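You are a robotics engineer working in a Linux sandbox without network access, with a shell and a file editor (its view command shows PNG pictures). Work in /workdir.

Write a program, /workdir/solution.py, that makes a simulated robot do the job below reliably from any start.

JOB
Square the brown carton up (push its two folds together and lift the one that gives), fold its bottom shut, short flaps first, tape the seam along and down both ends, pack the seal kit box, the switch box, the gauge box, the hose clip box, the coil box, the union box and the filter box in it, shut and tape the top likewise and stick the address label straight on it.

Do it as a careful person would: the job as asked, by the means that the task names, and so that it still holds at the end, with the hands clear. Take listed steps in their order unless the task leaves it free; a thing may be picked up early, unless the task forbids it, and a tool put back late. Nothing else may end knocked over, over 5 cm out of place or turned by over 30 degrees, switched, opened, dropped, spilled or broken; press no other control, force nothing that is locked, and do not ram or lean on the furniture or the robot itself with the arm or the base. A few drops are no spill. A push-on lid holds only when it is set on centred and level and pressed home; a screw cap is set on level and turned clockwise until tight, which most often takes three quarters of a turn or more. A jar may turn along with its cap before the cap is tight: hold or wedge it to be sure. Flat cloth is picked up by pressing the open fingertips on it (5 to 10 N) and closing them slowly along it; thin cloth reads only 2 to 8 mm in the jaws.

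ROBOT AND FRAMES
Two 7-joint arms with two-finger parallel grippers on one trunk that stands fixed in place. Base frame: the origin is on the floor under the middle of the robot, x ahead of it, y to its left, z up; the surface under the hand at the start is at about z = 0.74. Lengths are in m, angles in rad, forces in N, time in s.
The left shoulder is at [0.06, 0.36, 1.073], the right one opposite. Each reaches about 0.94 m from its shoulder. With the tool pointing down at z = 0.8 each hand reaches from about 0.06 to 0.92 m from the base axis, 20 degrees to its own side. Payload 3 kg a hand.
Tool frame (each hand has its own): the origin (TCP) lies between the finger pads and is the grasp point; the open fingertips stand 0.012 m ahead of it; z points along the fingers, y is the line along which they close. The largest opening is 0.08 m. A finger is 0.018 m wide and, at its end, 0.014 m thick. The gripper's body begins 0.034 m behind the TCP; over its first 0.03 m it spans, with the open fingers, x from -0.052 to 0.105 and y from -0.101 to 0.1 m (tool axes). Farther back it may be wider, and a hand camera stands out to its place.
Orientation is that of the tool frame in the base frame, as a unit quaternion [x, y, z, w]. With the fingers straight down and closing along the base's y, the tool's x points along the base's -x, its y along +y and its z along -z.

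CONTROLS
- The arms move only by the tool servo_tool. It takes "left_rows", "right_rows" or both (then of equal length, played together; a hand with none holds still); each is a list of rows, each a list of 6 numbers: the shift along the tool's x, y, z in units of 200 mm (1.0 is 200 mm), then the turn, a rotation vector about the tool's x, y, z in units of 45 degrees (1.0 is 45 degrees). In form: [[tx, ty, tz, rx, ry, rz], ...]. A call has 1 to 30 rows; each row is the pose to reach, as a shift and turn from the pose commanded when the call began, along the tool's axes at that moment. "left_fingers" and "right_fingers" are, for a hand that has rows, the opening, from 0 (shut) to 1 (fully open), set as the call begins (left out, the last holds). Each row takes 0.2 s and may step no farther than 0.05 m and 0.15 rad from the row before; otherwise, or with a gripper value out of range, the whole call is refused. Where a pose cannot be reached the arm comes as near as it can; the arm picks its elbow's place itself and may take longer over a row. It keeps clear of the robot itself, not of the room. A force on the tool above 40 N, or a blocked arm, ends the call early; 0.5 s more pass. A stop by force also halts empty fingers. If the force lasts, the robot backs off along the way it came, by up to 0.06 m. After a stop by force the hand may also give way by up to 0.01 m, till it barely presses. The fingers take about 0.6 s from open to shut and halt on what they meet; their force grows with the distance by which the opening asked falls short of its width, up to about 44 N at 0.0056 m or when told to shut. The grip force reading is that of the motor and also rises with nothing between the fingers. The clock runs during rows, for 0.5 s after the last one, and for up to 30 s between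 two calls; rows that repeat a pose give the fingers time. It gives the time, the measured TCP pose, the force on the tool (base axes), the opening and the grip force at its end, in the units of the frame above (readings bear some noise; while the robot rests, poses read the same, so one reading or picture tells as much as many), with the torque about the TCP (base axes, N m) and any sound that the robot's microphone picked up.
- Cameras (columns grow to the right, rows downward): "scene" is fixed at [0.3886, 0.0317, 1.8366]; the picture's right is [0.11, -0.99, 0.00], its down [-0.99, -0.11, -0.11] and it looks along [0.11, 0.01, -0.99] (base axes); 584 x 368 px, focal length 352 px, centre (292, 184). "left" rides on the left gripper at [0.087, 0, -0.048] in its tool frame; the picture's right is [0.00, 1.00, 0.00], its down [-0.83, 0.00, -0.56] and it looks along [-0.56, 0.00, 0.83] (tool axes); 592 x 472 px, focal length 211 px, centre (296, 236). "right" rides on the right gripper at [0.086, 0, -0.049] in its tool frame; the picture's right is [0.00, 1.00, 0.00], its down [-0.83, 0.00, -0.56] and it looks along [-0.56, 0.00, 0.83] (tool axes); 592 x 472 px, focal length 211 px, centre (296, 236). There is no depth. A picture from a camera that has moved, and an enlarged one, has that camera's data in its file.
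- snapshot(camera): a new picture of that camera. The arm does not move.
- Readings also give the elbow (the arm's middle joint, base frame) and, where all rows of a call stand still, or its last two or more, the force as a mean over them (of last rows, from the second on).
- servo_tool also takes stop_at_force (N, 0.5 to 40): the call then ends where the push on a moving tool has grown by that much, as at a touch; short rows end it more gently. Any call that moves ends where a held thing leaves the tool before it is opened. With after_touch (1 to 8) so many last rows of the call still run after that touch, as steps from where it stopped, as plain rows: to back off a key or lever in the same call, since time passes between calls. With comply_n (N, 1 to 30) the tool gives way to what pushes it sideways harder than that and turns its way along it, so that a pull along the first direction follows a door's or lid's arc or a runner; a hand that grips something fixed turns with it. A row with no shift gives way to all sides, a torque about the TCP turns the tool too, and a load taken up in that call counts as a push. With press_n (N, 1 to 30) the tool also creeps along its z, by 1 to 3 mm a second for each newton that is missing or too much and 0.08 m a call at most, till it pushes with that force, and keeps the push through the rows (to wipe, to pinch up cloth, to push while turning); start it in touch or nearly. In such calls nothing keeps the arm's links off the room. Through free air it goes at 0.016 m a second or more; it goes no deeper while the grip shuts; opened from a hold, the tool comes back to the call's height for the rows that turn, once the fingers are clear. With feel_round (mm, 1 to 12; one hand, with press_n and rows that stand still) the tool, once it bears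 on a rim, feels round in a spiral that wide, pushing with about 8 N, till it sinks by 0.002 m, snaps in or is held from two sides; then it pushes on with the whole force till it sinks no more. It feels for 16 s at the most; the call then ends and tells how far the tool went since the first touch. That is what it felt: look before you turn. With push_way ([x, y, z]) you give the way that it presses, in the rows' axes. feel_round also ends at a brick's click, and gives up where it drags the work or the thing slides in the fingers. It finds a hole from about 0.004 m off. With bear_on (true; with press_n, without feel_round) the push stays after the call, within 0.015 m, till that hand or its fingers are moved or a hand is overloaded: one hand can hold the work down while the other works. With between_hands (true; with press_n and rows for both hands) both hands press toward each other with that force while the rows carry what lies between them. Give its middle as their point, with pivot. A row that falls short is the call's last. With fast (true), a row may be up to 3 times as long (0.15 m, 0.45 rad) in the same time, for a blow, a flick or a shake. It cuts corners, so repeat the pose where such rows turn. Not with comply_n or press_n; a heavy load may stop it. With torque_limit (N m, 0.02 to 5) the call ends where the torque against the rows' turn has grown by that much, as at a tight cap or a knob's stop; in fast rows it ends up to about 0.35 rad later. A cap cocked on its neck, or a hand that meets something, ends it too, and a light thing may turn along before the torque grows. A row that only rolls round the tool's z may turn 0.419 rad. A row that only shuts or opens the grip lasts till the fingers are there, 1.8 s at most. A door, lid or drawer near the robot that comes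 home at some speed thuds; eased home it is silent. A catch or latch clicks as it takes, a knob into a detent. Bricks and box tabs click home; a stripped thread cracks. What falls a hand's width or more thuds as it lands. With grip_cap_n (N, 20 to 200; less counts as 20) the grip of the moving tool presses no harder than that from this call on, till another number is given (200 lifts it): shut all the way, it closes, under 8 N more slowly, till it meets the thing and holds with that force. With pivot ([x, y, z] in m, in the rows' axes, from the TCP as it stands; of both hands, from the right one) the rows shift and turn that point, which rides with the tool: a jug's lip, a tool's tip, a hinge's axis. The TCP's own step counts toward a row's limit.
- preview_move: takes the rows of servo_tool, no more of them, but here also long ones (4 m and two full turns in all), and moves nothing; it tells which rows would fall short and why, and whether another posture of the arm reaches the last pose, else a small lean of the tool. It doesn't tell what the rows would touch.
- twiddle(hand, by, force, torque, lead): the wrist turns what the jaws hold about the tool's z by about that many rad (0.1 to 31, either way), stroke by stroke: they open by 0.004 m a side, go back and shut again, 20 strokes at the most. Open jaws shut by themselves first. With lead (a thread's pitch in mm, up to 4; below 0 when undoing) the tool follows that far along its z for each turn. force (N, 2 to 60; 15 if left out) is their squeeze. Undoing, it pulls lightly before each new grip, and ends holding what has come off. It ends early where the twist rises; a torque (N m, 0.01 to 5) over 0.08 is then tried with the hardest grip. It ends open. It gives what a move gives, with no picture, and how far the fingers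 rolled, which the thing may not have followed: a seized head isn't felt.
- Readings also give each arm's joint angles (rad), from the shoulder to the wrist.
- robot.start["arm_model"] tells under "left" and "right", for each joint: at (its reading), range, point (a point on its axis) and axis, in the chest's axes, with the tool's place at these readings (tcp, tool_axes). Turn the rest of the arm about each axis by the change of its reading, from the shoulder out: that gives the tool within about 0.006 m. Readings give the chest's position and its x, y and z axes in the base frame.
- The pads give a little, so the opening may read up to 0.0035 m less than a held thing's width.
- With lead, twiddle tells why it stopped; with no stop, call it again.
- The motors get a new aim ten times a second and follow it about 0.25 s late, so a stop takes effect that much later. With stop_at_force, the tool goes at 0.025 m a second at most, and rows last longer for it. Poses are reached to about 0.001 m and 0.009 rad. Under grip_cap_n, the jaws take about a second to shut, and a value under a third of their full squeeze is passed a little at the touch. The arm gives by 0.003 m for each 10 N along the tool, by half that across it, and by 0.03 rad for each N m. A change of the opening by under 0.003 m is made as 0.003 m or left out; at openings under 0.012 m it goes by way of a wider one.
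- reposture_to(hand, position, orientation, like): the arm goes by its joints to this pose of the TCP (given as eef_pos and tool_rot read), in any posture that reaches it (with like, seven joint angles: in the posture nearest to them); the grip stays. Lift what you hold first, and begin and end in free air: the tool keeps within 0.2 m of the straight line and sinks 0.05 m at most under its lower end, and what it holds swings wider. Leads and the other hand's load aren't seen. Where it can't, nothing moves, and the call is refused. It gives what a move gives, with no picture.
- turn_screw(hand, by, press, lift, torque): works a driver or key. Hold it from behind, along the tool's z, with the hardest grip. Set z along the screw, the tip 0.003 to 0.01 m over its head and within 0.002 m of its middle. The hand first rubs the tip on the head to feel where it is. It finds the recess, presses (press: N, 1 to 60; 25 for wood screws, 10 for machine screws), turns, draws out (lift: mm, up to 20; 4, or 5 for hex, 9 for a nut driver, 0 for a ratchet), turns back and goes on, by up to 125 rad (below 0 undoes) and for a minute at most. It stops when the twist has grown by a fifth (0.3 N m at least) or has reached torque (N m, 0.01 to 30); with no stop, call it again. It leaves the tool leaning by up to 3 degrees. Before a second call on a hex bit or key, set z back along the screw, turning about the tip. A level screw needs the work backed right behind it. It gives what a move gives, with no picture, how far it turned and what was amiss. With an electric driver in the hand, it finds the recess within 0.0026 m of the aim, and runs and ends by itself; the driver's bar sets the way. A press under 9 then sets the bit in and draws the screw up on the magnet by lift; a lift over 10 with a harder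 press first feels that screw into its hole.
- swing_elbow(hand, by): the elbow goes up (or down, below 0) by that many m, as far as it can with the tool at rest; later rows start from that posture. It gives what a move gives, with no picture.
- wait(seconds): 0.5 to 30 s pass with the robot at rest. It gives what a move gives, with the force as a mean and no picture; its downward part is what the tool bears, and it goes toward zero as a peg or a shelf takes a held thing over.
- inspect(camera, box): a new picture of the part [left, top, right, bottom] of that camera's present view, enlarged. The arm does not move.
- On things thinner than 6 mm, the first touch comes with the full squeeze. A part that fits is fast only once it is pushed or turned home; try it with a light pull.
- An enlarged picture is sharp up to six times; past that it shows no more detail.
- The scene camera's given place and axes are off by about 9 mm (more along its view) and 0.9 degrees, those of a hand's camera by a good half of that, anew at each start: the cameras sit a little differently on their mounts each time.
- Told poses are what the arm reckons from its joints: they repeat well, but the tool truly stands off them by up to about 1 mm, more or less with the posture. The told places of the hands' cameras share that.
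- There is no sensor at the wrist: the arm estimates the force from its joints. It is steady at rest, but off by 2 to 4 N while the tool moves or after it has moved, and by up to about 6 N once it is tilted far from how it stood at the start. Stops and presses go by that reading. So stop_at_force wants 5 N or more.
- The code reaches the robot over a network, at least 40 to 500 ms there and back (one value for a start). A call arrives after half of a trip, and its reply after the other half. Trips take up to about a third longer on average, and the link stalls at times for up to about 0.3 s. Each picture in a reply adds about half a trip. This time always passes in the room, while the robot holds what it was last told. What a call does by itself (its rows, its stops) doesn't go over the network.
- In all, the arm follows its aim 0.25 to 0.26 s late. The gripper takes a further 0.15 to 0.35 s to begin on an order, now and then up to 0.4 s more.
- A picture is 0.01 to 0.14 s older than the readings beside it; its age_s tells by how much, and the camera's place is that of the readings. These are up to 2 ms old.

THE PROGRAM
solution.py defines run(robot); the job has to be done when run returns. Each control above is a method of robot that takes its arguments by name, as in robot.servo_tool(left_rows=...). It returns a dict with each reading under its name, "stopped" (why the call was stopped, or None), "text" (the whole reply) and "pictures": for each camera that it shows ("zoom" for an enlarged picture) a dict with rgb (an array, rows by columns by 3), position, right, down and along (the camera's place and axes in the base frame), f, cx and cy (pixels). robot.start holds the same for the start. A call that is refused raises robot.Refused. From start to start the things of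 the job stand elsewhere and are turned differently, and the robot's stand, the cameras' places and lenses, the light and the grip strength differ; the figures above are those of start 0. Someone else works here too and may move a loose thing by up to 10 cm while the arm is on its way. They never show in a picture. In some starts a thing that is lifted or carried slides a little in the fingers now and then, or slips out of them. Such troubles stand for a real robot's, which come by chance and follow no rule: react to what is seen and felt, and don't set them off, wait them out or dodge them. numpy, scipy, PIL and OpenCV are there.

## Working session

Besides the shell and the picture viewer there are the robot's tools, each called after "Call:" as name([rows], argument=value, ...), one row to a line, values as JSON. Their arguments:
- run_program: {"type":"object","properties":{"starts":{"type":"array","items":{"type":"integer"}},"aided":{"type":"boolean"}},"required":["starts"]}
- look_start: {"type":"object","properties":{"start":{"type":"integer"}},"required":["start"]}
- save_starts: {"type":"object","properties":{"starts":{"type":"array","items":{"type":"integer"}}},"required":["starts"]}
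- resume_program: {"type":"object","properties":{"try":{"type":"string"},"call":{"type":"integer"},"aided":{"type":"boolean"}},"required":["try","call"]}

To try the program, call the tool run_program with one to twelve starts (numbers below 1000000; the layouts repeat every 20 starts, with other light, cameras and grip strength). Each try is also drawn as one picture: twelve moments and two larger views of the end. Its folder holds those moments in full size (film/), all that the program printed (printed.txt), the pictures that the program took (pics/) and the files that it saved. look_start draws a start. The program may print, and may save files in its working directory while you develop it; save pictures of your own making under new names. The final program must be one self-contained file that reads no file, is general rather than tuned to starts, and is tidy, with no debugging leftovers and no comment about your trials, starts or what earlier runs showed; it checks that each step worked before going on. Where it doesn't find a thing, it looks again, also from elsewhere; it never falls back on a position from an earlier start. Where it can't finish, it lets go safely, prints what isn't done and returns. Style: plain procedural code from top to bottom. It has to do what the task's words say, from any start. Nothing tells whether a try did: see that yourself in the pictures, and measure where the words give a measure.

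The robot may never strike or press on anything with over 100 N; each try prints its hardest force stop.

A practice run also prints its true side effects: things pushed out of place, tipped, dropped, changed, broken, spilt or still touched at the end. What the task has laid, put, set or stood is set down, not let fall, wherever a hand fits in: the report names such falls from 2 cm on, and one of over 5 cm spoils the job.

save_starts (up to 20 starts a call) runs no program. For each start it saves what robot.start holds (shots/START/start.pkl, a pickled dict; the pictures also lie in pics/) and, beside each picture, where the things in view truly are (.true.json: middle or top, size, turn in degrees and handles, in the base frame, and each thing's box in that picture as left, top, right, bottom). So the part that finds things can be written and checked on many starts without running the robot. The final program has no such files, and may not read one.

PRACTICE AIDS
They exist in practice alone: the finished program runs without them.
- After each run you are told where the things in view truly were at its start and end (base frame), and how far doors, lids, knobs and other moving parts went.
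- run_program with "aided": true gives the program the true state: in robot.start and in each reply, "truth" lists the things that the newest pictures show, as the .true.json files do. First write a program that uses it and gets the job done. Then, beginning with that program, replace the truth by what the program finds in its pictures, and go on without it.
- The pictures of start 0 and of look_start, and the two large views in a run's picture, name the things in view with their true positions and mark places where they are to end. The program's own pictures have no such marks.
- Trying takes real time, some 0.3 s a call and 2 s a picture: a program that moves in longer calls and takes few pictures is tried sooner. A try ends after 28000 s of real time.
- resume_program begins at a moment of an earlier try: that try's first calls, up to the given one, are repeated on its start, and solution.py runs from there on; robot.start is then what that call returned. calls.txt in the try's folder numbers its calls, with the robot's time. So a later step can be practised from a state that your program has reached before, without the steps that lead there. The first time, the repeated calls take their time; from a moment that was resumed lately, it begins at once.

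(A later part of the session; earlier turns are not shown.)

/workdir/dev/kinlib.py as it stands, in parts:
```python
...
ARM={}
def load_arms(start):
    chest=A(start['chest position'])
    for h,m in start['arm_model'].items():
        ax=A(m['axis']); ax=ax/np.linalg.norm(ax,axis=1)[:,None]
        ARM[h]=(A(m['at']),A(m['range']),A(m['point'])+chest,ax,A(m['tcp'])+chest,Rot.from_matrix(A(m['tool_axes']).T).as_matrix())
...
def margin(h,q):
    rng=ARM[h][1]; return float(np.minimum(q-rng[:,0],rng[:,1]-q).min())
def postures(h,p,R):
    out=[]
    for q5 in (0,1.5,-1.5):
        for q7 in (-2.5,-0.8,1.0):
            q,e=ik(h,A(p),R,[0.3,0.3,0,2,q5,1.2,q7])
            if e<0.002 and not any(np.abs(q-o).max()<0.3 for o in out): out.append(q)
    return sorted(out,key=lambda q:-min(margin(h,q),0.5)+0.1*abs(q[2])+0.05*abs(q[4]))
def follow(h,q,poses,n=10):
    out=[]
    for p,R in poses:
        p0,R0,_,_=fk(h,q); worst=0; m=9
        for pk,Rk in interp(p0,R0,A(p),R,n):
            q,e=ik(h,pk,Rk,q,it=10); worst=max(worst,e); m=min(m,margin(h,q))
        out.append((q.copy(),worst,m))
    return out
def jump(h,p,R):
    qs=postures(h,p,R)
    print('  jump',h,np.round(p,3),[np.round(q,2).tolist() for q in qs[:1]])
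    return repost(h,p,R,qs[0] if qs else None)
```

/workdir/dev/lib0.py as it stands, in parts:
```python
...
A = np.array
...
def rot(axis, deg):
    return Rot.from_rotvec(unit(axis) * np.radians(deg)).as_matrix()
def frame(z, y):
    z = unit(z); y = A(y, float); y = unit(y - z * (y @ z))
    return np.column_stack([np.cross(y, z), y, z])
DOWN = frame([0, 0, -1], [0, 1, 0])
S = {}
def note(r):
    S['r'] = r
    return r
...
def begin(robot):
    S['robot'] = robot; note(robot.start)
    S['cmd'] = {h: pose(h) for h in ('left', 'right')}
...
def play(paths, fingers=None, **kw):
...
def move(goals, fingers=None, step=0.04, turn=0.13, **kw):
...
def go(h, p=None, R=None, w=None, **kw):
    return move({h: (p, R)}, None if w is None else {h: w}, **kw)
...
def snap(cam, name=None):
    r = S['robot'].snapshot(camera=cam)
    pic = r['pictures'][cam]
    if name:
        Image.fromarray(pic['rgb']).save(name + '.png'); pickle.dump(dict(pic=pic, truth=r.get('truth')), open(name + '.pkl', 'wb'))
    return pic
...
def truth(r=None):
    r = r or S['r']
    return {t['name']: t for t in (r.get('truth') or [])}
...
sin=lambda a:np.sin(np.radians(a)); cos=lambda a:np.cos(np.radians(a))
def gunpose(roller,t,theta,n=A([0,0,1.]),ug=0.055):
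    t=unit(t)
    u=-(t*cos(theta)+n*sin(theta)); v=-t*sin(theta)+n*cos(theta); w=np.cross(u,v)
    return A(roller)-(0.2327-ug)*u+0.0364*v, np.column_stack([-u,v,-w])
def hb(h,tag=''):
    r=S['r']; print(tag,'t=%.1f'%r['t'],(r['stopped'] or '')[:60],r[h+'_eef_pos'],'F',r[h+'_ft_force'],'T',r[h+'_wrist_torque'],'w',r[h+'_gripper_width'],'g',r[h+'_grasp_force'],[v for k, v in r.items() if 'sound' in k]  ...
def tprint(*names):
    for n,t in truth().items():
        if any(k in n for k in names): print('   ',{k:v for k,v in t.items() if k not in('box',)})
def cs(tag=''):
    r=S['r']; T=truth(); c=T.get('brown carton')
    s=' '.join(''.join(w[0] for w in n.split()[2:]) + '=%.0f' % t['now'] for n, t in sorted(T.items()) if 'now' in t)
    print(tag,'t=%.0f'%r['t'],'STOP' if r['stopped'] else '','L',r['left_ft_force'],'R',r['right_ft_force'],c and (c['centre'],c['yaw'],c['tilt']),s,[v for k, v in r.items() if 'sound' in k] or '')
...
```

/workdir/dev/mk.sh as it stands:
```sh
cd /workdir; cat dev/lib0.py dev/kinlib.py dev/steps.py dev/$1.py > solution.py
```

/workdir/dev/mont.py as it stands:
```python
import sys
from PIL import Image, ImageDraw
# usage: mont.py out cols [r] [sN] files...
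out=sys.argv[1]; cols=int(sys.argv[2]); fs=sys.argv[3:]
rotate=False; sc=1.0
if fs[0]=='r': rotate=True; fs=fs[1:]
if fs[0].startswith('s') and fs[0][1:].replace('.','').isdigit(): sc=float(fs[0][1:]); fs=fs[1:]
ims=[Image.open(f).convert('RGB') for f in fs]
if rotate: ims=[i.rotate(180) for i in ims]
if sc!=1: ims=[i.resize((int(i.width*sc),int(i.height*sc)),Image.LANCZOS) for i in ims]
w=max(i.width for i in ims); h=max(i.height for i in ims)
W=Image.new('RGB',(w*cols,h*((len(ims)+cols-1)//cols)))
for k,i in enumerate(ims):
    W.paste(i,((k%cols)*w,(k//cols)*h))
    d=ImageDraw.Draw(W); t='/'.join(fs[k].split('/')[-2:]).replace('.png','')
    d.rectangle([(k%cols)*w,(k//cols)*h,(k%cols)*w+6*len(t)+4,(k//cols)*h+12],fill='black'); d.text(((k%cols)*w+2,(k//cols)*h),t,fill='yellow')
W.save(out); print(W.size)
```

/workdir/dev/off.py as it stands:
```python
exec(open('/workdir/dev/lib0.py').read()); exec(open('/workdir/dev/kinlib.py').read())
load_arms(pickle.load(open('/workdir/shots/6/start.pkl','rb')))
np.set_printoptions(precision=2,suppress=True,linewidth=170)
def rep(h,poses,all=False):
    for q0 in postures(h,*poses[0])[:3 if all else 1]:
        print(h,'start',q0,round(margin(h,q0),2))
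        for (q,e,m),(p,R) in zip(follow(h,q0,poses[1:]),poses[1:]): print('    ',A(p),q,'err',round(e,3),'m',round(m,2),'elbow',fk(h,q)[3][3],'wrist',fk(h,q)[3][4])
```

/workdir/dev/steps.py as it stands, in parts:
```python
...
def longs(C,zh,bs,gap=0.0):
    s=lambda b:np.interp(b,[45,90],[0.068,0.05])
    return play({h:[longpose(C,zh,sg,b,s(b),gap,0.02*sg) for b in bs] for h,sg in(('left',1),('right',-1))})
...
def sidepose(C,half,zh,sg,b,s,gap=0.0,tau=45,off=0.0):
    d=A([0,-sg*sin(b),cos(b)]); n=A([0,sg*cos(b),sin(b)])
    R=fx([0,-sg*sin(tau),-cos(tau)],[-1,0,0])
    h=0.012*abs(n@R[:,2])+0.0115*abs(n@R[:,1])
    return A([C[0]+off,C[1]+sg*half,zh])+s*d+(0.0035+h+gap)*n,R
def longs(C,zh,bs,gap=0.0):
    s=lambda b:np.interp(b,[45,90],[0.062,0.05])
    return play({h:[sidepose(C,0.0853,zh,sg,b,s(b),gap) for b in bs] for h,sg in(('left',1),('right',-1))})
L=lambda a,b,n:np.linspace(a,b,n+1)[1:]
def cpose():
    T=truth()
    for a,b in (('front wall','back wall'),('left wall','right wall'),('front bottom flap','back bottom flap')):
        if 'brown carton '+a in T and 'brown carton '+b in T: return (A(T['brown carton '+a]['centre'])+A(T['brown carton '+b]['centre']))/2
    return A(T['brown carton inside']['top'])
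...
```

Call:
resume_program(try="027_start15", call=68, aided=true)

```text
start 15: the program ran to its end; ended at 252 s after 19 calls; force stops 0; side effects: none; picture: runs/030_start15/film.png
truly, at the start (base frame, m): brown carton middle [0.56, -0.115, 0.742], turned -90.0 degrees; seal kit box middle [0.443, 0.269, 0.752], turned -68.0 degrees; brown carton inside top [0.515, -0.115, 0.828], turned -90.0 degrees; switch box middle [0.666, 0.285, 0.754], turned -169.0 degrees; gauge box middle [0.53, 0.206, 0.758], turned 104.0 degrees; hose clip box middle [0.724, 0.108, 0.755], turned -52.0 degrees; coil box middle [0.743, 0.205, 0.76], turned 144.0 degrees; union box middle [0.534, 0.112, 0.753], turned -128.0 degrees; filter box middle [0.737, 0.017, 0.759], turned 18.0 degrees; address label middle [0.79, -0.4, 0.815], turned -90.0 degrees; brown carton back wall middle [0.56, -0.285, 0.752], turned to 178.0 degrees (shut 90.0, open 0.0); brown carton back bottom flap middle [0.466, -0.285, 0.752], turned to 0.0 degrees (shut 90.0, open 0.0); brown carton back top flap middle [0.654, -0.285, 0.752], turned to 0.0 degrees (shut 90.0, open 0.0); brown carton front bottom flap middle [0.466, -0.115, 0.742], turned to 0.0 degrees (shut 90.0, open 0.0); brown carton left wall middle [0.56, -0.08, 0.749], turned to 2.0 degrees (shut 90.0, open 0.0); brown carton left bottom flap middle [0.47, -0.08, 0.749], turned to 0.0 degrees (shut 90.0, open 0.0)
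truly, at the end (base frame, m): brown carton middle [0.558, -0.207, 0.876], turned 1.0 degrees; brown carton inside top [0.557, -0.12, 0.921], turned 1.0 degrees; gauge box middle [0.53, 0.206, 0.758], turned 104.0 degrees; address label middle [0.79, -0.4, 0.815], turned -90.0 degrees; brown carton back bottom flap middle [0.559, -0.033, 0.97], turned to -0.3 degrees (shut 90.0, open 0.0); brown carton front bottom flap middle [0.558, -0.207, 0.97], turned to 0.0 degrees (shut 90.0, open 0.0); brown carton left bottom flap middle [0.48, -0.121, 0.924], turned to 89.3 degrees (shut 90.0, open 0.0); brown carton right bottom flap middle [0.637, -0.118, 0.923], turned to 90.0 degrees (shut 90.0, open 0.0); brown carton back wall middle [0.559, -0.033, 0.876], turned to 91.0 degrees (shut 90.0, open 0.0); brown carton left wall middle [0.436, -0.121, 0.876], turned to 89.0 degrees (shut 90.0, open 0.0); brown carton right wall middle [0.68, -0.119, 0.876], turned to 89.0 degrees (shut 90.0, open 0.0); brown carton back top flap middle [0.559, -0.033, 0.783], turned to 0.7 degrees (shut 90.0, open 0.0); brown carton front top flap middle [0.558, -0.206, 0.783], turned to 0.6 degrees (shut 90.0, open 0.0); brown carton left top flap middle [0.436, -0.121, 0.787], turned to -0.0 degrees (shut 90.0, open 0.0); blue tape gun middle [0.579, -0.553, 0.769], turned 5.0 degrees; label feeder middle [0.816, -0.4, 0.777], turned -90.0 degrees
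truly, parts that move: brown carton back wall turns from 90 (shut) to 0 (open) degrees: 178 at the start, 91 to 178 on the way, 91 at the end; brown carton back bottom flap turns from 90 (shut) to 0 (open) degrees: 0 at the start, -0.3 to 0 on the way, -0.3 at the end; brown carton back top flap turns from 90 (shut) to 0 (open) degrees: 0 at the start, 0 to 0.8 on the way, 0.7 at the end; brown carton front bottom flap turns from 90 (shut) to 0 (open) degrees: 0 at the start, 0 to 0 on the way, 0 at the end; brown carton left wall turns from 90 (shut) to 0 (open) degrees: 2 at the start, 2 to 89 on the way, 89 at the end; brown carton left bottom flap turns from 90 (shut) to 0 (open) degrees: 0 at the start, 0 to 146.5 on the way, 89.3 at the end; brown carton right bottom flap turns from 90 (shut) to 0 (open) degrees: 74.5 at the start, 74.5 to 147.6 on the way, 90 at the end; brown carton right wall turns from 90 (shut) to 0 (open) degrees: 87.7 at the start, 87.7 to 89 on the way, 89 at the end
  jump left [ 0.558 -0.094  1.066] [[1.48, 0.59, -0.97, 1.52, 0.5, 1.29, 2.03]]
1.03 t=214  L [0.8, 2.4, -1.4] R [-0.2, 0.4, 0.2] ([0.555, -0.207, 0.876], 0.0, 90) bbf=0 btf=1 bw=92 fbf=0 ftf=1 lbf=75 lw=88 rbf=74 rw=88 
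1.0 t=216  L [0.0, 2.1, -0.7] R [-0.2, 0.7, 0.2] ([0.555, -0.207, 0.876], 0.0, 90) bbf=0 btf=1 bw=92 fbf=0 ftf=1 lbf=75 ltf=-0 lw=88 rbf=74 rtf=0 rw=88 
0.97 t=218  L [0.8, 2.9, -0.9] R [-0.3, 1.1, -0.3] ([0.555, -0.207, 0.876], 0.0, 90) bbf=0 btf=1 bw=92 fbf=0 ftf=1 lbf=75 ltf=-0 lw=88 rbf=74 rtf=0 rw=88 
0.945 t=220  L [1.4, 2.6, 0.6] R [-0.5, 1.1, -0.3] ([0.555, -0.207, 0.876], 0.0, 90) bbf=0 btf=1 bw=92 fbf=0 ftf=1 lbf=76 ltf=-0 lw=88 rbf=76 rtf=0 rw=88 
0.93 t=221  L [0.1, 3.6, 0.3] R [-0.3, 1.1, -0.3] ([0.555, -0.207, 0.876], 0.0, 90) bbf=0 btf=1 bw=92 fbf=0 ftf=1 lbf=86 ltf=-0 lw=88 rbf=86 rtf=0 rw=88 
0.92 t=223  L [-0.6, 4.5, 3.7] R [-0.3, 1.2, -0.3] ([0.555, -0.207, 0.876], 0.0, 90) bbf=0 btf=1 bw=92 fbf=0 ftf=1 lbf=94 ltf=-0 lw=88 rbf=94 rtf=0 rw=88 
0.91 t=224  L [0.2, 3.6, 6.8] R [-0.4, 1.2, -0.2] ([0.555, -0.207, 0.876], 0.0, 90) bbf=0 btf=1 bw=92 fbf=0 ftf=1 lbf=108 ltf=-0 lw=88 rbf=109 rtf=0 rw=88 
0.9 t=225  L [0.4, 3.9, 10.3] R [-0.3, 1.1, -0.2] ([0.555, -0.207, 0.876], 0.0, 90) bbf=0 btf=1 bw=92 fbf=0 ftf=1 lbf=124 ltf=-0 lw=88 rbf=124 rtf=0 rw=88 
0.89 t=226  L [-0.1, 4.1, 8.7] R [-0.5, 1.1, -0.2] ([0.555, -0.207, 0.876], 0.0, 90) bbf=0 btf=1 bw=92 fbf=0 ftf=0 lbf=137 ltf=-0 lw=88 rbf=137 rtf=0 rw=88 
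0.88 t=227  L [0.1, 4.2, 5.9] R [-0.5, 1.1, -0.3] ([0.555, -0.207, 0.876], 0.0, 90) bbf=-0 btf=1 bw=92 fbf=0 ftf=1 lbf=146 ltf=-0 lw=88 rbf=147 rtf=0 rw=88 
held t=243  L [-0.2, 3.8, 4.1] R [-0.5, 1.0, -0.2] ([0.555, -0.207, 0.876], 0.0, 90) bbf=-0 btf=0 bw=92 fbf=0 ftf=0 lbf=146 ltf=-0 lw=88 rbf=148 rtf=0 rw=88 
up t=249  L [0.3, 2.0, -2.5] R [-1.1, 0.9, -0.1] ([0.558, -0.207, 0.876], 1.0, 90) bbf=-0 btf=1 bw=91 fbf=0 ftf=1 lbf=89 ltf=-0 lw=89 rbf=90 rtf=0 rw=89 
free t=252  L [0.3, 1.9, -0.7] R [-1.0, 1.1, 0.0] ([0.558, -0.207, 0.876], 1.0, 90) bbf=-0 btf=1 bw=91 fbf=0 ftf=1 lbf=89 ltf=-0 lw=89 rbf=90 rtf=0 rw=89
```

```bash
cd /workdir
cat > tmp/t1.py <<'E'
exec(open('/workdir/dev/off.py').read())
print(ARM['right'][1])
Z=A([0,0,1.])
def gp(roller,t,theta,phi,flip,ug=0.055):
    u=-(t*cos(theta)+Z*sin(theta)); v=-t*sin(theta)+Z*cos(theta); w=np.cross(u,v)
    return A(roller)-(0.2327-ug)*u+0.0364*v, frame(-w*cos(phi)+u*sin(phi), -v if flip else v)
def path(C,zt,psi,phi,flip):
    t=A([cos(psi),sin(psi),0]); c=A([C[0],C[1],0])
    pts=[(-0.135,zt-0.06,85),(-0.135,zt+0.012,85),(0,zt+0.012,65),(0.135,zt+0.012,40),(0.135,zt-0.06,40),(0.135,zt-0.06,20)]
    return [gp(c+t*s+Z*z,t,th,phi,flip) for s,z,th in pts]
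for C in ((0.55,-0.12),(0.5,-0.1),(0.6,-0.05)):
  for psi in (90,120,180):
    for phi,flip in ((0,0),(0,1),(20,1)):
        res=[]
        for zt in (0.93,0.845):
            P=path(C,zt,psi,phi,flip); best=(-1,9)
            for q0 in postures('right',*P[0])[:4]:
                o=follow('right',q0,P[1:],n=5); e=max(x[1] for x in o); m=min(min(x[2] for x in o),margin('right',q0))
                if e<0.003 and m>best[0]: best=(m,e)
            res.append(round(best[0],2))
        print(C,psi,phi,flip,res)
E
time python tmp/t1.py
```

```text
[[-2.86  2.86]
 [-1.73  1.73]
 [-2.86  2.86]
 [ 0.1   3.04]
 [-2.86  2.86]
 [-0.58  3.12]
 [-3.65  2.08]]
(0.55, -0.12) 90 0 0 [0.02, 0.0]
(0.55, -0.12) 90 0 1 [-1, -1]
(0.55, -0.12) 90 20 1 [0.29, -1]
(0.55, -0.12) 120 0 0 [-1, -1]
(0.55, -0.12) 120 0 1 [-1, -1]
(0.55, -0.12) 120 20 1 [0.07, 0.14]
(0.55, -0.12) 180 0 0 [-1, -1]
(0.55, -0.12) 180 0 1 [-1, -1]
(0.55, -0.12) 180 20 1 [-1, -1]
(0.5, -0.1) 90 0 0 [0.14, 0.12]
(0.5, -0.1) 90 0 1 [-1, -1]
(0.5, -0.1) 90 20 1 [0.16, 0.11]
(0.5, -0.1) 120 0 0 [-1, -1]
(0.5, -0.1) 120 0 1 [-1, -1]
(0.5, -0.1) 120 20 1 [0.33, 0.08]
(0.5, -0.1) 180 0 0 [-1, -1]
(0.5, -0.1) 180 0 1 [-1, -1]
(0.5, -0.1) 180 20 1 [-1, -1]
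(0.6, -0.05) 90 0 0 [0.18, 0.16]
(0.6, -0.05) 90 0 1 [-1, -1]
(0.6, -0.05) 90 20 1 [-1, -1]
(0.6, -0.05) 120 0 0 [-1, -1]
(0.6, -0.05) 120 0 1 [-1, -1]
(0.6, -0.05) 120 20 1 [0.33, 0.09]
(0.6, -0.05) 180 0 0 [0.12, 0.2]
(0.6, -0.05) 180 0 1 [-1, -1]
(0.6, -0.05) 180 20 1 [-1, -1]
real	0m9.771s
user	0m9.805s
sys	0m0.080s
```

```bash
cd /workdir; cat > tmp/t2.py <<'E'
exec(open('/workdir/tmp/t1.py').read().split('for C in')[0])
for C,psi,phi,flip in (((0.55,-0.12),180,0,0),((0.55,-0.12),90,0,0),((0.55,-0.12),90,20,1),((0.55,-0.12),150,0,0)):
    print(C,psi,phi,flip); rep('right',path(C,0.93,psi,phi,flip),all=True)
E
time python tmp/t2.py
```

```text
[[-2.86  2.86]
 [-1.73  1.73]
 [-2.86  2.86]
 [ 0.1   3.04]
 [-2.86  2.86]
 [-0.58  3.12]
 [-3.65  2.08]]
(0.55, -0.12) 180 0 0
right start [0.01 0.56 0.06 1.73 1.59 1.51 0.77] 1.17
     [ 0.71 -0.12  1.12] [0.01 0.45 0.05 1.73 1.59 1.51 0.88] err 0.0 m 1.18 elbow [ 0.27 -0.35  1.32] wrist [ 0.63 -0.33  1.17]
     [ 0.51 -0.12  1.12] [ 0.07 -0.08  0.01  2.44  1.63  1.51  0.35] err 0.0 m 0.6 elbow [ 0.12 -0.35  1.39] wrist [ 0.45 -0.33  1.18]
     [ 0.3  -0.12  1.08] [ 0.22 -0.7  -0.04  3.04  1.69  1.42 -0.12] err 0.033 m 0.0 elbow [-0.08 -0.39  1.37] wrist [ 0.25 -0.33  1.16]
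     [ 0.3  -0.12  1.01] [ 0.24 -0.38 -0.08  3.04  1.7   1.47 -0.42] err 0.019 m 0.0 elbow [ 0.02 -0.38  1.4 ] wrist [ 0.27 -0.33  1.1 ]
     [ 0.26 -0.12  0.96] [ 0.24 -0.27 -0.06  3.04  1.74  1.51 -0.96] err 0.079 m 0.0 elbow [ 0.06 -0.37  1.4 ] wrist [ 0.27 -0.32  1.07]
(0.55, -0.12) 90 0 0
right start [ 0.15 -0.26  0.09  2.77 -2.85  0.96 -0.24] 0.02
     [ 0.55 -0.28  1.12] [ 0.26 -0.43 -0.04  2.71 -2.81  0.74 -0.35] err 0.0 m 0.02 elbow [ 0.01 -0.38  1.39] wrist [ 0.34 -0.3   1.21]
     [ 0.55 -0.08  1.12] [ 0.57 -0.16  0.12  2.49 -2.26  0.97 -1.01] err 0.0 m 0.12 elbow [ 0.08 -0.33  1.4 ] wrist [ 0.34 -0.13  1.19]
     [0.55 0.13 1.08] [ 0.99  0.31 -0.    2.   -1.99  1.15 -1.61] err 0.0 m 0.58 elbow [ 0.16 -0.21  1.35] wrist [0.34 0.07 1.15]
     [0.55 0.13 1.01] [ 1.07  0.44 -0.09  2.   -2.01  1.19 -1.48] err 0.0 m 0.85 elbow [ 0.17 -0.18  1.32] wrist [0.34 0.08 1.08]
     [0.55 0.17 0.96] [ 1.14  0.62 -0.12  1.84 -1.96  1.2  -1.81] err 0.0 m 0.86 elbow [ 0.17 -0.14  1.28] wrist [0.34 0.12 1.04]
(0.55, -0.12) 90 20 1
right start [ 1.44 -1.08 -1.32  2.75 -2.52  1.    1.69] 0.29
     [ 0.55 -0.28  1.12] [ 1.32 -1.   -1.09  2.69 -2.28  0.88  1.61] err 0.0 m 0.29 elbow [ 0.07 -0.62  1.28] wrist [ 0.36 -0.36  1.2 ]
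     [ 0.55 -0.08  1.12] [ 1.   -0.18 -0.31  2.4  -1.8   0.84  1.71] err 0.0 m 0.31 elbow [ 0.09 -0.36  1.4 ] wrist [ 0.36 -0.12  1.23]
     [0.55 0.13 1.08] [ 1.01  0.37  0.01  1.83 -1.55  1.22  1.27] err 0.0 m 0.4 elbow [ 0.16 -0.2   1.34] wrist [0.35 0.11 1.18]
     [0.55 0.13 1.01] [ 1.05  0.48 -0.03  1.84 -1.58  1.21  1.39] err 0.0 m 0.69 elbow [ 0.17 -0.17  1.32] wrist [0.35 0.11 1.11]
     [0.55 0.17 0.96] [ 1.12  0.72 -0.05  1.62 -1.57  1.36  1.09] err 0.0 m 0.72 elbow [ 0.18 -0.12  1.26] wrist [0.34 0.17 1.05]
right start [-1.06 -1.21  1.48  2.62  2.63  0.47 -1.57] 0.23
     [ 0.55 -0.28  1.12] [-0.97 -1.07  1.28  2.57  2.37  0.37 -1.53] err 0.0 m 0.26 elbow [-0.02 -0.1   1.25] wrist [ 0.35 -0.18  1.18]
     [ 0.55 -0.08  1.12] [-0.92 -1.28  1.57  2.4   1.34  0.1  -0.43] err 0.0 m 0.45 elbow [-0.06 -0.07  1.16] wrist [ 0.33 -0.05  1.1 ]
     [0.55 0.13 1.08] [-1.02 -1.33  1.61  1.94  0.03  0.47  0.51] err 0.0 m 0.35 elbow [-0.03 -0.06  1.15] wrist [0.33 0.1  1.12]
     [0.55 0.13 1.01] [-1.05 -1.34  1.72  1.95 -0.12  0.44  0.72] err 0.0 m 0.39 elbow [-0.02 -0.05  1.13] wrist [0.33 0.1  1.06]
     [0.55 0.17 0.96] [-1.13 -1.45  1.79  1.72 -0.21  0.64  0.57] err 0.0 m 0.28 elbow [-0.   -0.04  1.09] wrist [0.33 0.15 1.01]
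right start [-0.25 -0.31  0.44  2.59 -2.74  0.39 -3.41] 0.12
     [ 0.55 -0.28  1.12] [-0.32 -0.43  0.47  2.48 -2.73  0.16 -3.41] err 0.0 m 0.12 elbow [ 0.01 -0.3   1.39] wrist [ 0.38 -0.29  1.27]
     [ 0.55 -0.08  1.12] [-1.07 -1.13  1.33  2.06 -2.41 -0.32 -3.24] err 0.0 m 0.2 elbow [-0.   -0.08  1.23] wrist [ 0.39 -0.02  1.26]
     [0.55 0.13 1.08] [-1.53 -1.59  1.25  0.93 -2.54 -0.58 -2.89] err 0.264 m 0.0 elbow [ 0.12 -0.04  1.09] wrist [0.36 0.27 1.17]
     [0.55 0.13 1.01] [-1.51 -1.7   1.3   0.96 -2.53 -0.58 -2.78] err 0.241 m 0.0 elbow [ 0.12 -0.04  1.06] wrist [0.36 0.27 1.09]
     [0.55 0.17 0.96] [-1.72 -1.73  0.69  0.59 -2.15 -0.58 -2.97] err 0.503 m 0.0 elbow [ 0.16 -0.05  1.09] wrist [0.31 0.31 1.14]
(0.55, -0.12) 150 0 0
right start [-0.05  0.26  0.07  2.16  1.99  1.21  0.55] 0.87
     [ 0.68 -0.2   1.12] [-0.01  0.14  0.04  2.15  1.95  1.16  0.68] err 0.0 m 0.87 elbow [ 0.18 -0.36  1.38] wrist [ 0.53 -0.35  1.19]
     [ 0.51 -0.1   1.12] [ 0.32 -0.28  0.01  2.62  2.25  1.    0.16] err 0.0 m 0.42 elbow [ 0.05 -0.36  1.4 ] wrist [ 0.37 -0.25  1.19]
     [0.34 0.   1.08] [ 0.81 -0.49  0.07  2.87  2.86  0.83 -0.68] err 0.017 m 0.0 elbow [ 0.   -0.41  1.39] wrist [ 0.22 -0.17  1.17]
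     [0.34 0.   1.01] [ 1.05 -0.27 -0.21  2.91  2.86  1.08 -0.82] err 0.022 m 0.0 elbow [ 0.07 -0.37  1.4 ] wrist [ 0.23 -0.17  1.1 ]
     [0.3  0.02 0.96] [ 1.22 -0.1  -0.24  2.94  2.86  1.28 -1.22] err 0.099 m 0.0 elbow [ 0.1  -0.32  1.4 ] wrist [ 0.19 -0.16  1.05]
right start [-0.95  1.28  1.14  1.77 -2.01 -0.57 -2.64] 0.01
     [ 0.68 -0.2   1.12] [-0.97  1.14  1.21  1.76 -2.02 -0.57 -2.47] err 0.0 m 0.0 elbow [ 0.29 -0.56  1.18] wrist [ 0.63 -0.41  1.06]
     [ 0.51 -0.1   1.12] [-1.24  1.67  1.58  2.4  -2.57  0.13 -2.65] err 0.0 m 0.05 elbow [ 0.24 -0.63  1.04] wrist [ 0.47 -0.31  1.07]
     [0.34 0.   1.08] [-1.13  1.68  1.55  2.82 -2.86  0.65 -2.61] err 0.071 m 0.0 elbow [ 0.27 -0.61  1.04] wrist [ 0.31 -0.22  1.07]
     [0.34 0.   1.01] [-1.19  1.73  1.26  2.81 -2.86  0.62 -2.68] err 0.171 m 0.0 elbow [ 0.25 -0.62  1.  ] wrist [ 0.3  -0.23  0.99]
     [0.3  0.02 0.96] [-0.89  0.93  1.48  2.95 -2.86  1.06 -2.04] err 0.273 m 0.0 elbow [ 0.29 -0.51  1.26] wrist [ 0.23 -0.19  1.03]
real	0m1.543s
user	0m1.708s
sys	0m0.036s
```

```bash
cd /workdir; sed -n '/^def run/,$p' runs/016_start6/solution.py; sed -n '/^def run/,$p' runs/018_start6/solution.py; ls runs/016_start6 runs/017_start6 runs/018_start6; tail -3 runs/030_start15/calls.txt
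```

```text
def run(robot):
    begin(robot)
    H=A([0.487,-0.478,0.769]); u=A([cos(5),sin(5),0]); R=rot([0,0,1],5)@DOWN
    G=H+0.055*u+[0,0,-0.002]
    go('right',G+[0,0,0.08],R,0.045); hb('right','above')
    go('right',G+[0,0,0.01],step=0.02); go('right',G,step=0.003); hb('right','at')
    go('right',G,w=0); go('right',G); hb('right','shut')
    go('right',G+[0,0,0.05],step=0.01); note(robot.wait(seconds=0.5)); hb('right','lift'); snap('right','a0'); tprint('gun','tape')
    go('right',G+[0,0,0.25]); hb('right','up')
    lp,lR=look_pose([0.58,-0.08,0.78],[0,-1,-0.45],0.22,[1,0,0])
    p,R=gunpose([0.66,-0.08,0.86],[-1,0,0],75)
    move({'right':(p,R),'left':(lp,lR)}); note(robot.wait(seconds=0.5)); hb('right','nose down'); hb('left')
    snap('left','a1'); tprint('gun','tape')
    go('right',*gunpose([0.66,-0.08,0.785],[-1,0,0],75)); hb('right','near')
    go('right',*gunpose([0.66,-0.08,0.75],[-1,0,0],75),step=0.003,stop_at_force=6); hb('right','touch'); print(S['r']['text'])
    snap('left','a2'); tprint('gun','tape')
def run(robot):
    begin(robot)
    def state(tag):
        hb('right',tag); T=truth()
        g=T.get('blue tape gun'); c=T.get('brown carton') or T.get('brown carton left wall')
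        print('     gun',g and (g['centre'],g['handles'],g['tilt'],g['yaw']),'carton',c and c['centre'],[n for n in T if 'tape' in n and 'gun' not in n])
    go('right',*gunpose([0.66,-0.08,0.80],[-1,0,0],75))
    lp,lR=look_pose([0.58,0.02,0.77],[0,-1,-0.6],0.22,[1,0,0])
    y=0.02
    move({'right':gunpose([0.6,y,0.80],[-1,0,0],75),'left':(lp,lR)})
    k=0
    for th,dz in [(75,0.006),(45,0.006),(100,0.006),(120,0.004)]:
        go('right',*gunpose([0.6,y,0.79],[-1,0,0],th))
        go('right',*gunpose([0.6,y,0.772],[-1,0,0],th),step=0.01)
        go('right',*gunpose([0.6,y,0.764-dz],[-1,0,0],th),step=0.002); note(robot.wait(seconds=1)); state('press %d'%th)
        go('right',*gunpose([0.52,y,0.764-dz],[-1,0,0],th),step=0.005); 
        pic=snap('left'); zoom_at('left',pic,[0.56,y,0.77],120,'b%d'%k); k+=1; state('rolled')
        go('right',*gunpose([0.52,y,0.79],[-1,0,0],th),step=0.005); state('up')
        pic=snap('left'); zoom_at('left',pic,[0.56,y,0.77],120,'b%d'%k); k+=1
runs/016_start6:
a0.pkl
a0.png
a1.pkl
a1.png
a2.pkl
a2.png
calls.txt
film
film.png
pics
printed.txt
solution.py

runs/017_start6:
b0.pkl
b0.png
b1.pkl
b1.png
b2.pkl
b2.png
b3.pkl
b3.png
b4.pkl
b4.png
b5.pkl
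b5.png
bz.pkl
bz.png
calls.txt
film
film.png
pics
printed.txt
solution.py

runs/018_start6:
b0.pkl
b0.png
b1.pkl
b1.png
b2.pkl
b2.png
b3.pkl
b3.png
b4.pkl
b4.png
b5.pkl
b5.png
b6.pkl
b6.png
b7.pkl
b7.png
calls.txt
film
film.png
pics
printed.txt
solution.py
85 249.4 s servo_tool
86 251.8 s servo_tool
87 251.9 s snapshot
```

```bash
cd /workdir; cat >> dev/steps.py <<'E'
def drag(C,D,ztip,h='left'):
    P=lambda c,dz=0:(A([c[0],c[1]+0.087,ztip-0.012+dz]),DOWN)
    jump(h,*P(C,0.08)); go(h,w=0.04); go(h,*P(C),step=0.02); go(h,w=0); go(h)
    go(h,*P(D),step=0.01); go(h,w=0.04); go(h,*P(D,0.08)); cs('dragged')
def fold_longs(C,zh):
    move({h:sidepose(C,0.0853,zh+0.1,sg,0,0.062,0.06) for h,sg in(('left',1),('right',-1))},{'left':0,'right':0})
    longs(C,zh,[0],0.03); longs(C,zh,[0],0.008)
    for a,b in[(-4,20),(20,45),(45,70),(70,92)]:
        r=longs(C,zh,L(a,b,6)); cs(b)
        if r['stopped']: return
    note(S['robot'].wait(seconds=15)); cs('held')
    longs(C,zh,L(92,30,12)); cs('back')
    move({h:sidepose(C,0.0853,zh+0.1,sg,0,0.062,0.06) for h,sg in(('left',1),('right',-1))}); cs('free')
def pick_gun(H,yaw):
    u=A([cos(yaw),sin(yaw),0]); R=rot(Z,yaw)@DOWN
    G=A(H)+0.055*u+[0,0,-0.002]
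    go('right',G+[0,0,0.3],R,0.045); go('right',G+[0,0,0.02]); go('right',G,step=0.004)
    go('right',G,w=0); go('right',G); hb('right','shut')
    go('right',G+[0,0,0.05],step=0.01); go('right',G+[0,0,0.36]); hb('right','up')
E
cat > dev/p13.py <<'E'
def run(robot):
    begin(robot); load_arms(robot.start)
    drag((0.557,-0.12),(0.60,-0.125),1.005)
    snap('scene'); C=cpose(); print(C); zh=0.9265
    fold_longs(C,zh)
    pick_gun([0.487,-0.578,0.769],5)
    P=lambda dz:(A([C[0]-0.07,C[1],zh+0.0035+0.012+dz]),DOWN)
    go('left',*P(0.1),w=0.08); snap('left','a0')
    for dz in (0.04,0.02,0.005,0,-0.004):
        go('left',*P(dz),step=0.005); cs(dz)
    snap('left','a1')
E
sh dev/mk.sh p13
```

```text
(no output)
```

Call:
resume_program(try="030_start15", call=87, aided=true)

```text
start 15: the program ran to its end; ended at 320 s after 34 calls; force stops 0; side effects: spares carton back bottom is still touched; spares carton front bottom is still touched; pk gun is still touched; picture: runs/031_start15/film.png
truly, at the start (base frame, m): brown carton middle [0.56, -0.115, 0.742], turned -90.0 degrees; seal kit box middle [0.443, 0.269, 0.752], turned -68.0 degrees; brown carton inside top [0.515, -0.115, 0.828], turned -90.0 degrees; switch box middle [0.666, 0.285, 0.754], turned -169.0 degrees; gauge box middle [0.53, 0.206, 0.758], turned 104.0 degrees; hose clip box middle [0.724, 0.108, 0.755], turned -52.0 degrees; coil box middle [0.743, 0.205, 0.76], turned 144.0 degrees; union box middle [0.534, 0.112, 0.753], turned -128.0 degrees; filter box middle [0.737, 0.017, 0.759], turned 18.0 degrees; address label middle [0.79, -0.4, 0.815], turned -90.0 degrees; brown carton back wall middle [0.56, -0.285, 0.752], turned to 178.0 degrees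 (shut 90.0, open 0.0); brown carton back bottom flap middle [0.466, -0.285, 0.752], turned to 0.0 degrees (shut 90.0, open 0.0); brown carton back top flap middle [0.654, -0.285, 0.752], turned to 0.0 degrees (shut 90.0, open 0.0); brown carton front bottom flap middle [0.466, -0.115, 0.742], turned to 0.0 degrees (shut 90.0, open 0.0); brown carton left wall middle [0.56, -0.08, 0.749], turned to 2.0 degrees (shut 90.0, open 0.0); brown carton left bottom flap middle [0.47, -0.08, 0.749], turned to 0.0 degrees (shut 90.0, open 0.0)
truly, at the end (base frame, m): brown carton middle [0.596, -0.212, 0.876], turned 1.0 degrees; brown carton inside top [0.596, -0.125, 0.921], turned 1.0 degrees; switch box middle [0.666, 0.285, 0.754], turned -169.0 degrees; gauge box middle [0.53, 0.206, 0.758], turned 104.0 degrees; coil box middle [0.743, 0.205, 0.76], turned 144.0 degrees; union box middle [0.534, 0.112, 0.753], turned -128.0 degrees; address label middle [0.79, -0.4, 0.815], turned -90.0 degrees; brown carton left bottom flap middle [0.52, -0.128, 0.923], turned to 89.6 degrees (shut 90.0, open 0.0); blue tape gun middle [0.579, -0.554, 1.129], turned 5.0 degrees; brown carton front bottom flap middle [0.596, -0.169, 0.93], turned to 85.6 degrees (shut 90.0, open 0.0); brown carton back bottom flap middle [0.602, -0.082, 0.93], turned to 86.0 degrees (shut 90.0, open 0.0); brown carton left wall middle [0.477, -0.126, 0.876], turned to 87.7 degrees (shut 90.0, open 0.0); brown carton back wall middle [0.601, -0.039, 0.876], turned to 92.3 degrees (shut 90.0, open 0.0); brown carton right bottom flap middle [0.678, -0.123, 0.923], turned to 89.8 degrees (shut 90.0, open 0.0); brown carton left top flap middle [0.477, -0.126, 0.786], turned to -0.0 degrees (shut 90.0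, open 0.0); brown carton front top flap middle [0.596, -0.212, 0.783], turned to 0.6 degrees (shut 90.0, open 0.0)
truly, parts that move: brown carton back wall turns from 90 (shut) to 0 (open) degrees: 178 at the start, 91 to 178 on the way, 92.3 at the end; brown carton back bottom flap turns from 90 (shut) to 0 (open) degrees: 0 at the start, -0.3 to 87.7 on the way, 86 at the end; brown carton back top flap turns from 90 (shut) to 0 (open) degrees: 0 at the start, 0 to 1.1 on the way, 1 at the end; brown carton front bottom flap turns from 90 (shut) to 0 (open) degrees: 0 at the start, 0 to 88.4 on the way, 85.6 at the end; brown carton left wall turns from 90 (shut) to 0 (open) degrees: 2 at the start, 2 to 89 on the way, 87.7 at the end; brown carton left bottom flap turns from 90 (shut) to 0 (open) degrees: 0 at the start, 0 to 146.5 on the way, 89.6 at the end; brown carton right bottom flap turns from 90 (shut) to 0 (open) degrees: 74.5 at the start, 74.5 to 147.6 on the way, 89.8 at the end; brown carton right wall turns from 90 (shut) to 0 (open) degrees: 87.7 at the start, 87.7 to 89 on the way, 87.7 at the end
  jump left [ 0.557 -0.033  1.073] [[0.68, 0.26, -0.02, 1.72, 0.0, 1.16, 0.67]]
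dragged t=263  L [0.3, 2.3, -2.1] R [-0.4, 2.2, -0.2] ([0.596, -0.211, 0.876], 0.0, 90) bbf=0 btf=1 bw=92 fbf=0 lbf=89 lw=88 rbf=90 rtf=0 rw=88 
[ 0.599  -0.1245  0.876 ]
20 t=270  L [1.1, 10.0, -2.8] R [-1.0, -9.8, -2.1] ([0.597, -0.213, 0.882], 0.0, 90) bbf=18 btf=1 bw=92 fbf=18 ftf=1 lbf=89 lw=88 rbf=90 rtf=0 rw=88 
45 t=272  L [1.1, 8.9, -2.0] R [-2.8, -9.5, 1.0] ([0.598, -0.212, 0.876], 0.0, 90) bbf=42 btf=1 bw=92 fbf=42 ftf=1 lbf=89 lw=88 rbf=90 rtf=0 rw=88 
70 t=274  L [-2.0, 7.3, 2.6] R [-2.0, -8.9, 4.6] ([0.598, -0.212, 0.876], 0.0, 90) bbf=65 btf=1 bw=92 fbf=64 ftf=1 lbf=89 lw=88 rbf=90 rtf=0 rw=88 
92 t=276  L [-2.7, 9.1, 4.0] R [-2.8, -9.8, 5.9] ([0.598, -0.212, 0.876], 0.0, 90) bbf=87 btf=1 bw=92 fbf=88 ftf=1 lbf=90 lw=88 rbf=90 rtf=0 rw=88 
held t=291  L [-1.8, 8.3, 3.1] R [-1.5, -9.5, 4.9] ([0.598, -0.212, 0.876], 0.0, 90) bbf=88 btf=1 bw=92 fbf=88 ftf=1 lbf=90 lw=88 rbf=90 rtf=0 rw=88 
back t=294  L [-0.7, 0.2, -2.3] R [-0.5, 1.4, -2.1] ([0.596, -0.212, 0.876], 0.0, 90) bbf=52 btf=1 bw=92 fbf=52 ftf=1 lbf=89 lw=88 rbf=90 rtf=0 rw=88 
free t=296  L [1.1, 1.5, -2.5] R [-1.0, -0.2, -1.5] ([0.596, -0.212, 0.876], 0.0, 90) bbf=52 btf=1 bw=92 fbf=52 ftf=1 lbf=89 ltf=-0 lw=88 rbf=90 rw=88 
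shut t=305.4  [0.5404, -0.5744, 0.767] F [-1.8, 1.7, 2.1] T [0.07, 0.16, 0.05] w 0.022 g 38.6 
up t=309.5  [0.5401, -0.5744, 1.1269] F [-0.1, 1.0, -4.8] T [-0.22, 0.34, -0.03] w 0.022 g 39.0 
0.04 t=315  L [1.0, 2.8, -2.0] R [-0.3, 0.4, -4.8] ([0.596, -0.212, 0.876], 0.0, 90) bbf=52 bw=92 fbf=52 lbf=89 lw=88 
0.02 t=316  L [1.3, 1.3, 2.6] R [-0.2, 0.3, -4.9] ([0.596, -0.212, 0.876], 1.0, 90) bbf=63 bw=92 fbf=64 lbf=89 lw=88 
0.005 t=318  L [0.5, 2.8, 6.7] R [-0.4, 0.3, -4.8] ([0.596, -0.212, 0.876], 1.0, 90) bbf=77 bw=92 fbf=77 lbf=89 lw=88 
0 t=319  L [0.5, 2.9, 7.7] R [-0.3, 0.4, -4.8] ([0.596, -0.212, 0.876], 1.0, 90) bbf=82 bw=92 fbf=82 lbf=90 lw=88 
-0.004 t=320  L [0.3, 2.6, 8.1] R [-0.5, 0.4, -4.8] ([0.596, -0.212, 0.876], 1.0, 90) bbf=86 bw=92 fbf=86 lbf=90 lw=88
```

```bash
cd /workdir
tail -2 runs/031_start15/calls.txt
cat >> dev/steps.py <<'E'
def gs(tag):
    r=S['r']; T=truth(); c=T.get('brown carton inside')
    s=' '.join(''.join(w[0] for w in n.split()[2:]) + '=%.0f' % t['now'] for n, t in sorted(T.items()) if 'now' in t and 'bottom' in n or 'back wall' in n)
    print(tag,'t=%.0f'%r['t'],'STOP' if r['stopped'] else '','L',r['left_ft_force'],'R',r['right_ft_force'],r['right_wrist_torque'],c and (c['top'],c['yaw']),s,[v for k, v in r.items() if 'sound' in k] or '',[n for n in T if 'tape' in n and 'gun' not in n] or '')
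E
cat > dev/p13.py <<'E'
def run(robot):
    begin(robot); load_arms(robot.start)
    C=A([0.599,-0.1255]); zt=0.930; t=[-1,0,0]; r=0.0115
    go('left',[C[0]-0.07,C[1],0.933],DOWN,step=0.002); gs('hold')
    G=lambda x,z,th:gunpose([C[0]+x,C[1],z],t,th)
    go('right',*G(0.16,zt+0.04,95)); go('right',*G(0.15,zt-0.055,95),step=0.02); snap('right','a0'); gs('pre'); tprint('gun')
    go('right',*G(0.1235+r+0.003,zt-0.055,95),step=0.004); gs('near')
    go('right',*G(0.1235+r-0.005,zt-0.055,95),step=0.002); gs('press'); print(S['r']['text'])
    go('right',*G(0.1235+r-0.005,zt-0.025,95),step=0.005); gs('up1')
    go('right',*G(0.1235+r-0.005,zt-0.003,95),step=0.005); gs('up2'); snap('right','a1')
    play({'right':[G(0.1235+(r-0.004)*cos(a),zt+(r-0.004)*sin(a),95) for a in L(0,90,6)]}); gs('corner')
    go('right',*G(0.09,zt+r-0.004,90),step=0.005); gs('top1')
    go('right',*G(0.05,zt+r-0.004,85),step=0.005); gs('top2'); snap('right','a2'); snap('left','a3'); snap('scene','a4')
E
sh dev/mk.sh p13
```

```text
120 319.6 s servo_tool
121 319.7 s snapshot
```

Call:
resume_program(try="031_start15", call=121, aided=true)

```text
start 15: the program ran to its end; ended at 343 s after 15 calls; force stops 0; side effects: spares carton back bottom is still touched; spares carton front bottom is still touched; pk gun is still touched; picture: runs/032_start15/film.png
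truly, at the start (base frame, m): brown carton middle [0.56, -0.115, 0.742], turned -90.0 degrees; seal kit box middle [0.443, 0.269, 0.752], turned -68.0 degrees; brown carton inside top [0.515, -0.115, 0.828], turned -90.0 degrees; switch box middle [0.666, 0.285, 0.754], turned -169.0 degrees; gauge box middle [0.53, 0.206, 0.758], turned 104.0 degrees; hose clip box middle [0.724, 0.108, 0.755], turned -52.0 degrees; coil box middle [0.743, 0.205, 0.76], turned 144.0 degrees; union box middle [0.534, 0.112, 0.753], turned -128.0 degrees; filter box middle [0.737, 0.017, 0.759], turned 18.0 degrees; address label middle [0.79, -0.4, 0.815], turned -90.0 degrees; brown carton back wall middle [0.56, -0.285, 0.752], turned to 178.0 degrees (shut 90.0, open 0.0); brown carton back bottom flap middle [0.466, -0.285, 0.752], turned to 0.0 degrees (shut 90.0, open 0.0); brown carton back top flap middle [0.654, -0.285, 0.752], turned to 0.0 degrees (shut 90.0, open 0.0); brown carton front bottom flap middle [0.466, -0.115, 0.742], turned to 0.0 degrees (shut 90.0, open 0.0); brown carton left wall middle [0.56, -0.08, 0.749], turned to 2.0 degrees (shut 90.0, open 0.0); brown carton left bottom flap middle [0.47, -0.08, 0.749], turned to 0.0 degrees (shut 90.0, open 0.0)
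truly, at the end (base frame, m): brown carton middle [0.596, -0.212, 0.876], turned 0.0 degrees; brown carton inside top [0.595, -0.126, 0.921], turned 0.0 degrees; switch box middle [0.666, 0.285, 0.754], turned -169.0 degrees; gauge box middle [0.53, 0.206, 0.758], turned 104.0 degrees; coil box middle [0.743, 0.205, 0.76], turned 144.0 degrees; union box middle [0.534, 0.112, 0.753], turned -128.0 degrees; address label middle [0.79, -0.4, 0.815], turned -90.0 degrees; brown carton left bottom flap middle [0.52, -0.128, 0.923], turned to 90.3 degrees (shut 90.0, open 0.0); blue tape gun middle [0.706, -0.126, 1.09], turned 1.0 degrees; brown carton front bottom flap middle [0.596, -0.169, 0.927], turned to 90.3 degrees (shut 90.0, open 0.0); brown carton left wall middle [0.477, -0.126, 0.876], turned to 87.7 degrees (shut 90.0, open 0.0); brown carton back bottom flap middle [0.602, -0.082, 0.927], turned to 90.3 degrees (shut 90.0, open 0.0); brown carton back wall middle [0.601, -0.039, 0.876], turned to 92.3 degrees (shut 90.0, open 0.0); brown carton right bottom flap middle [0.677, -0.123, 0.923], turned to 90.3 degrees (shut 90.0, open 0.0); brown carton left top flap middle [0.477, -0.126, 0.786], turned to -0.0 degrees (shut 90.0, open 0.0); brown carton front top flap middle [0.596, -0.212, 0.783], turned to 0.8 degrees (shut 90.0, open 0.0)
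truly, parts that move: brown carton back wall turns from 90 (shut) to 0 (open) degrees: 178 at the start, 91 to 178 on the way, 92.3 at the end; brown carton back bottom flap turns from 90 (shut) to 0 (open) degrees: 0 at the start, -0.3 to 90.3 on the way, 90.3 at the end; brown carton back top flap turns from 90 (shut) to 0 (open) degrees: 0 at the start, 0 to 1.1 on the way, 1.1 at the end; brown carton front bottom flap turns from 90 (shut) to 0 (open) degrees: 0 at the start, 0 to 90.3 on the way, 90.3 at the end; brown carton left wall turns from 90 (shut) to 0 (open) degrees: 2 at the start, 2 to 89 on the way, 87.7 at the end; brown carton left bottom flap turns from 90 (shut) to 0 (open) degrees: 0 at the start, 0 to 90.3 on the way, 90.3 at the end; brown carton right bottom flap turns from 90 (shut) to 0 (open) degrees: 90 at the start, 89.8 to 90.3 on the way, 90.3 at the end; brown carton right wall turns from 90 (shut) to 0 (open) degrees: 89 at the start, 87.7 to 89 on the way, 87.7 at the end
hold t=322  L [2.9, 2.1, 20.6] R [-0.3, 0.3, -4.8] [-0.14, 0.37, -0.1] ([0.596, -0.126, 0.921], 1.0) bbf=90 bw=92 fbf=90 lbf=90 rbf=90  
pre t=327  L [2.8, 2.2, 20.4] R [-1.9, -1.3, -4.6] [0.18, 0.22, -0.09] ([0.596, -0.126, 0.921], 1.0) bbf=90 bw=92 fbf=90 lbf=90 rbf=90  
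    {'name': 'blue tape gun', 'centre': [0.816, -0.128, 1.007], 'size': [0.307, 0.125, 0.058], 'yaw': -178.0, 'tilt': 90, 'foot_top_z': [0.848, 1.165], 'handles': [[0.807, -0.128, 1.102]]}
near t=330  L [2.8, 2.2, 20.6] R [0.6, -1.3, -6.7] [0.44, 0.2, 0.05] ([0.596, -0.126, 0.921], 1.0) bbf=90 bw=92 fbf=90 lbf=90 rbf=90  
press t=331  L [2.7, 2.3, 20.6] R [-0.2, -0.8, -7.6] [0.58, 0.13, -0.05] ([0.596, -0.126, 0.921], 1.0) bbf=90 bw=92 fbf=90 lbf=90 rbf=90  
t: 331.4
left_eef_pos: [0.5303, -0.126, 0.9413]
left_tool_rot: [-0.001, 1.0, -0.001, 0.004]
left_ft_force: [2.7, 2.3, 20.6]
left_wrist_torque: [0.14, 0.46, 0.19]
left_gripper_width: 0.0796
left_grasp_force: 0.0
left_joint angles: [0.756, 0.518, 0.054, 1.682, -0.04, 0.935, 0.829]
left_elbow: [0.2231, 0.2, 1.3072]
right_eef_pos: [0.7829, -0.1254, 1.0488]
right_tool_rot: [0.522, 0.479, 0.478, -0.519]
right_ft_force: [-0.2, -0.8, -7.6]
right_wrist_torque: [0.58, 0.13, -0.05]
right_gripper_width: 0.022
right_grasp_force: 38.8
right_joint angles: [-0.314, 0.86, 0.538, 1.365, 1.26, 1.304, 1.105]
right_elbow: [0.3448, -0.4081, 1.2249]
right joints allow a turn about the tool's z of: [0.873, -4.887]
chest position: [-0.0003, 0.0001, 1.073]
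chest axes: [[1.0, 0.0, 0.0003], [0.0, 1.0, -0.0001], [-0.0003, 0.0001, 1.0]]
up1 t=333  L [2.7, 2.2, 20.5] R [0.2, -1.0, -6.8] [0.48, -0.04, -0.29] ([0.596, -0.126, 0.921], 1.0) bbf=90 bw=92 fbf=90 lbf=90 rbf=90  
up2 t=335  L [2.5, 2.3, 20.7] R [-0.2, -0.9, -7.4] [0.29, -0.06, -0.22] ([0.596, -0.126, 0.921], 1.0) bbf=90 bw=92 fbf=90 lbf=90 rbf=90  
corner t=337  L [2.6, 2.6, 20.5] R [2.5, -0.4, -5.3] [0.57, -0.31, -0.18] ([0.596, -0.126, 0.921], 1.0) bbf=90 bw=92 fbf=90 lbf=90 rbf=90  
top1 t=340  L [2.8, 2.3, 20.1] R [7.3, -1.0, 1.5] [0.38, -1.11, -0.2] ([0.595, -0.126, 0.921], 1.0) bbf=90 bw=92 fbf=90 lbf=90 rbf=90  
top2 t=342  L [3.0, 2.3, 20.3] R [3.3, -1.2, 6.8] [0.4, -0.85, -0.19] ([0.595, -0.126, 0.921], 0.0) bbf=90 bw=92 fbf=90 lbf=90 rbf=90
```

```bash
cd /workdir; R=runs/032_start15; python dev/mont.py tmp/m.png 2 $R/a0.png $R/a1.png $R/a2.png $R/a3.png
```

```text
(1184, 944)
```

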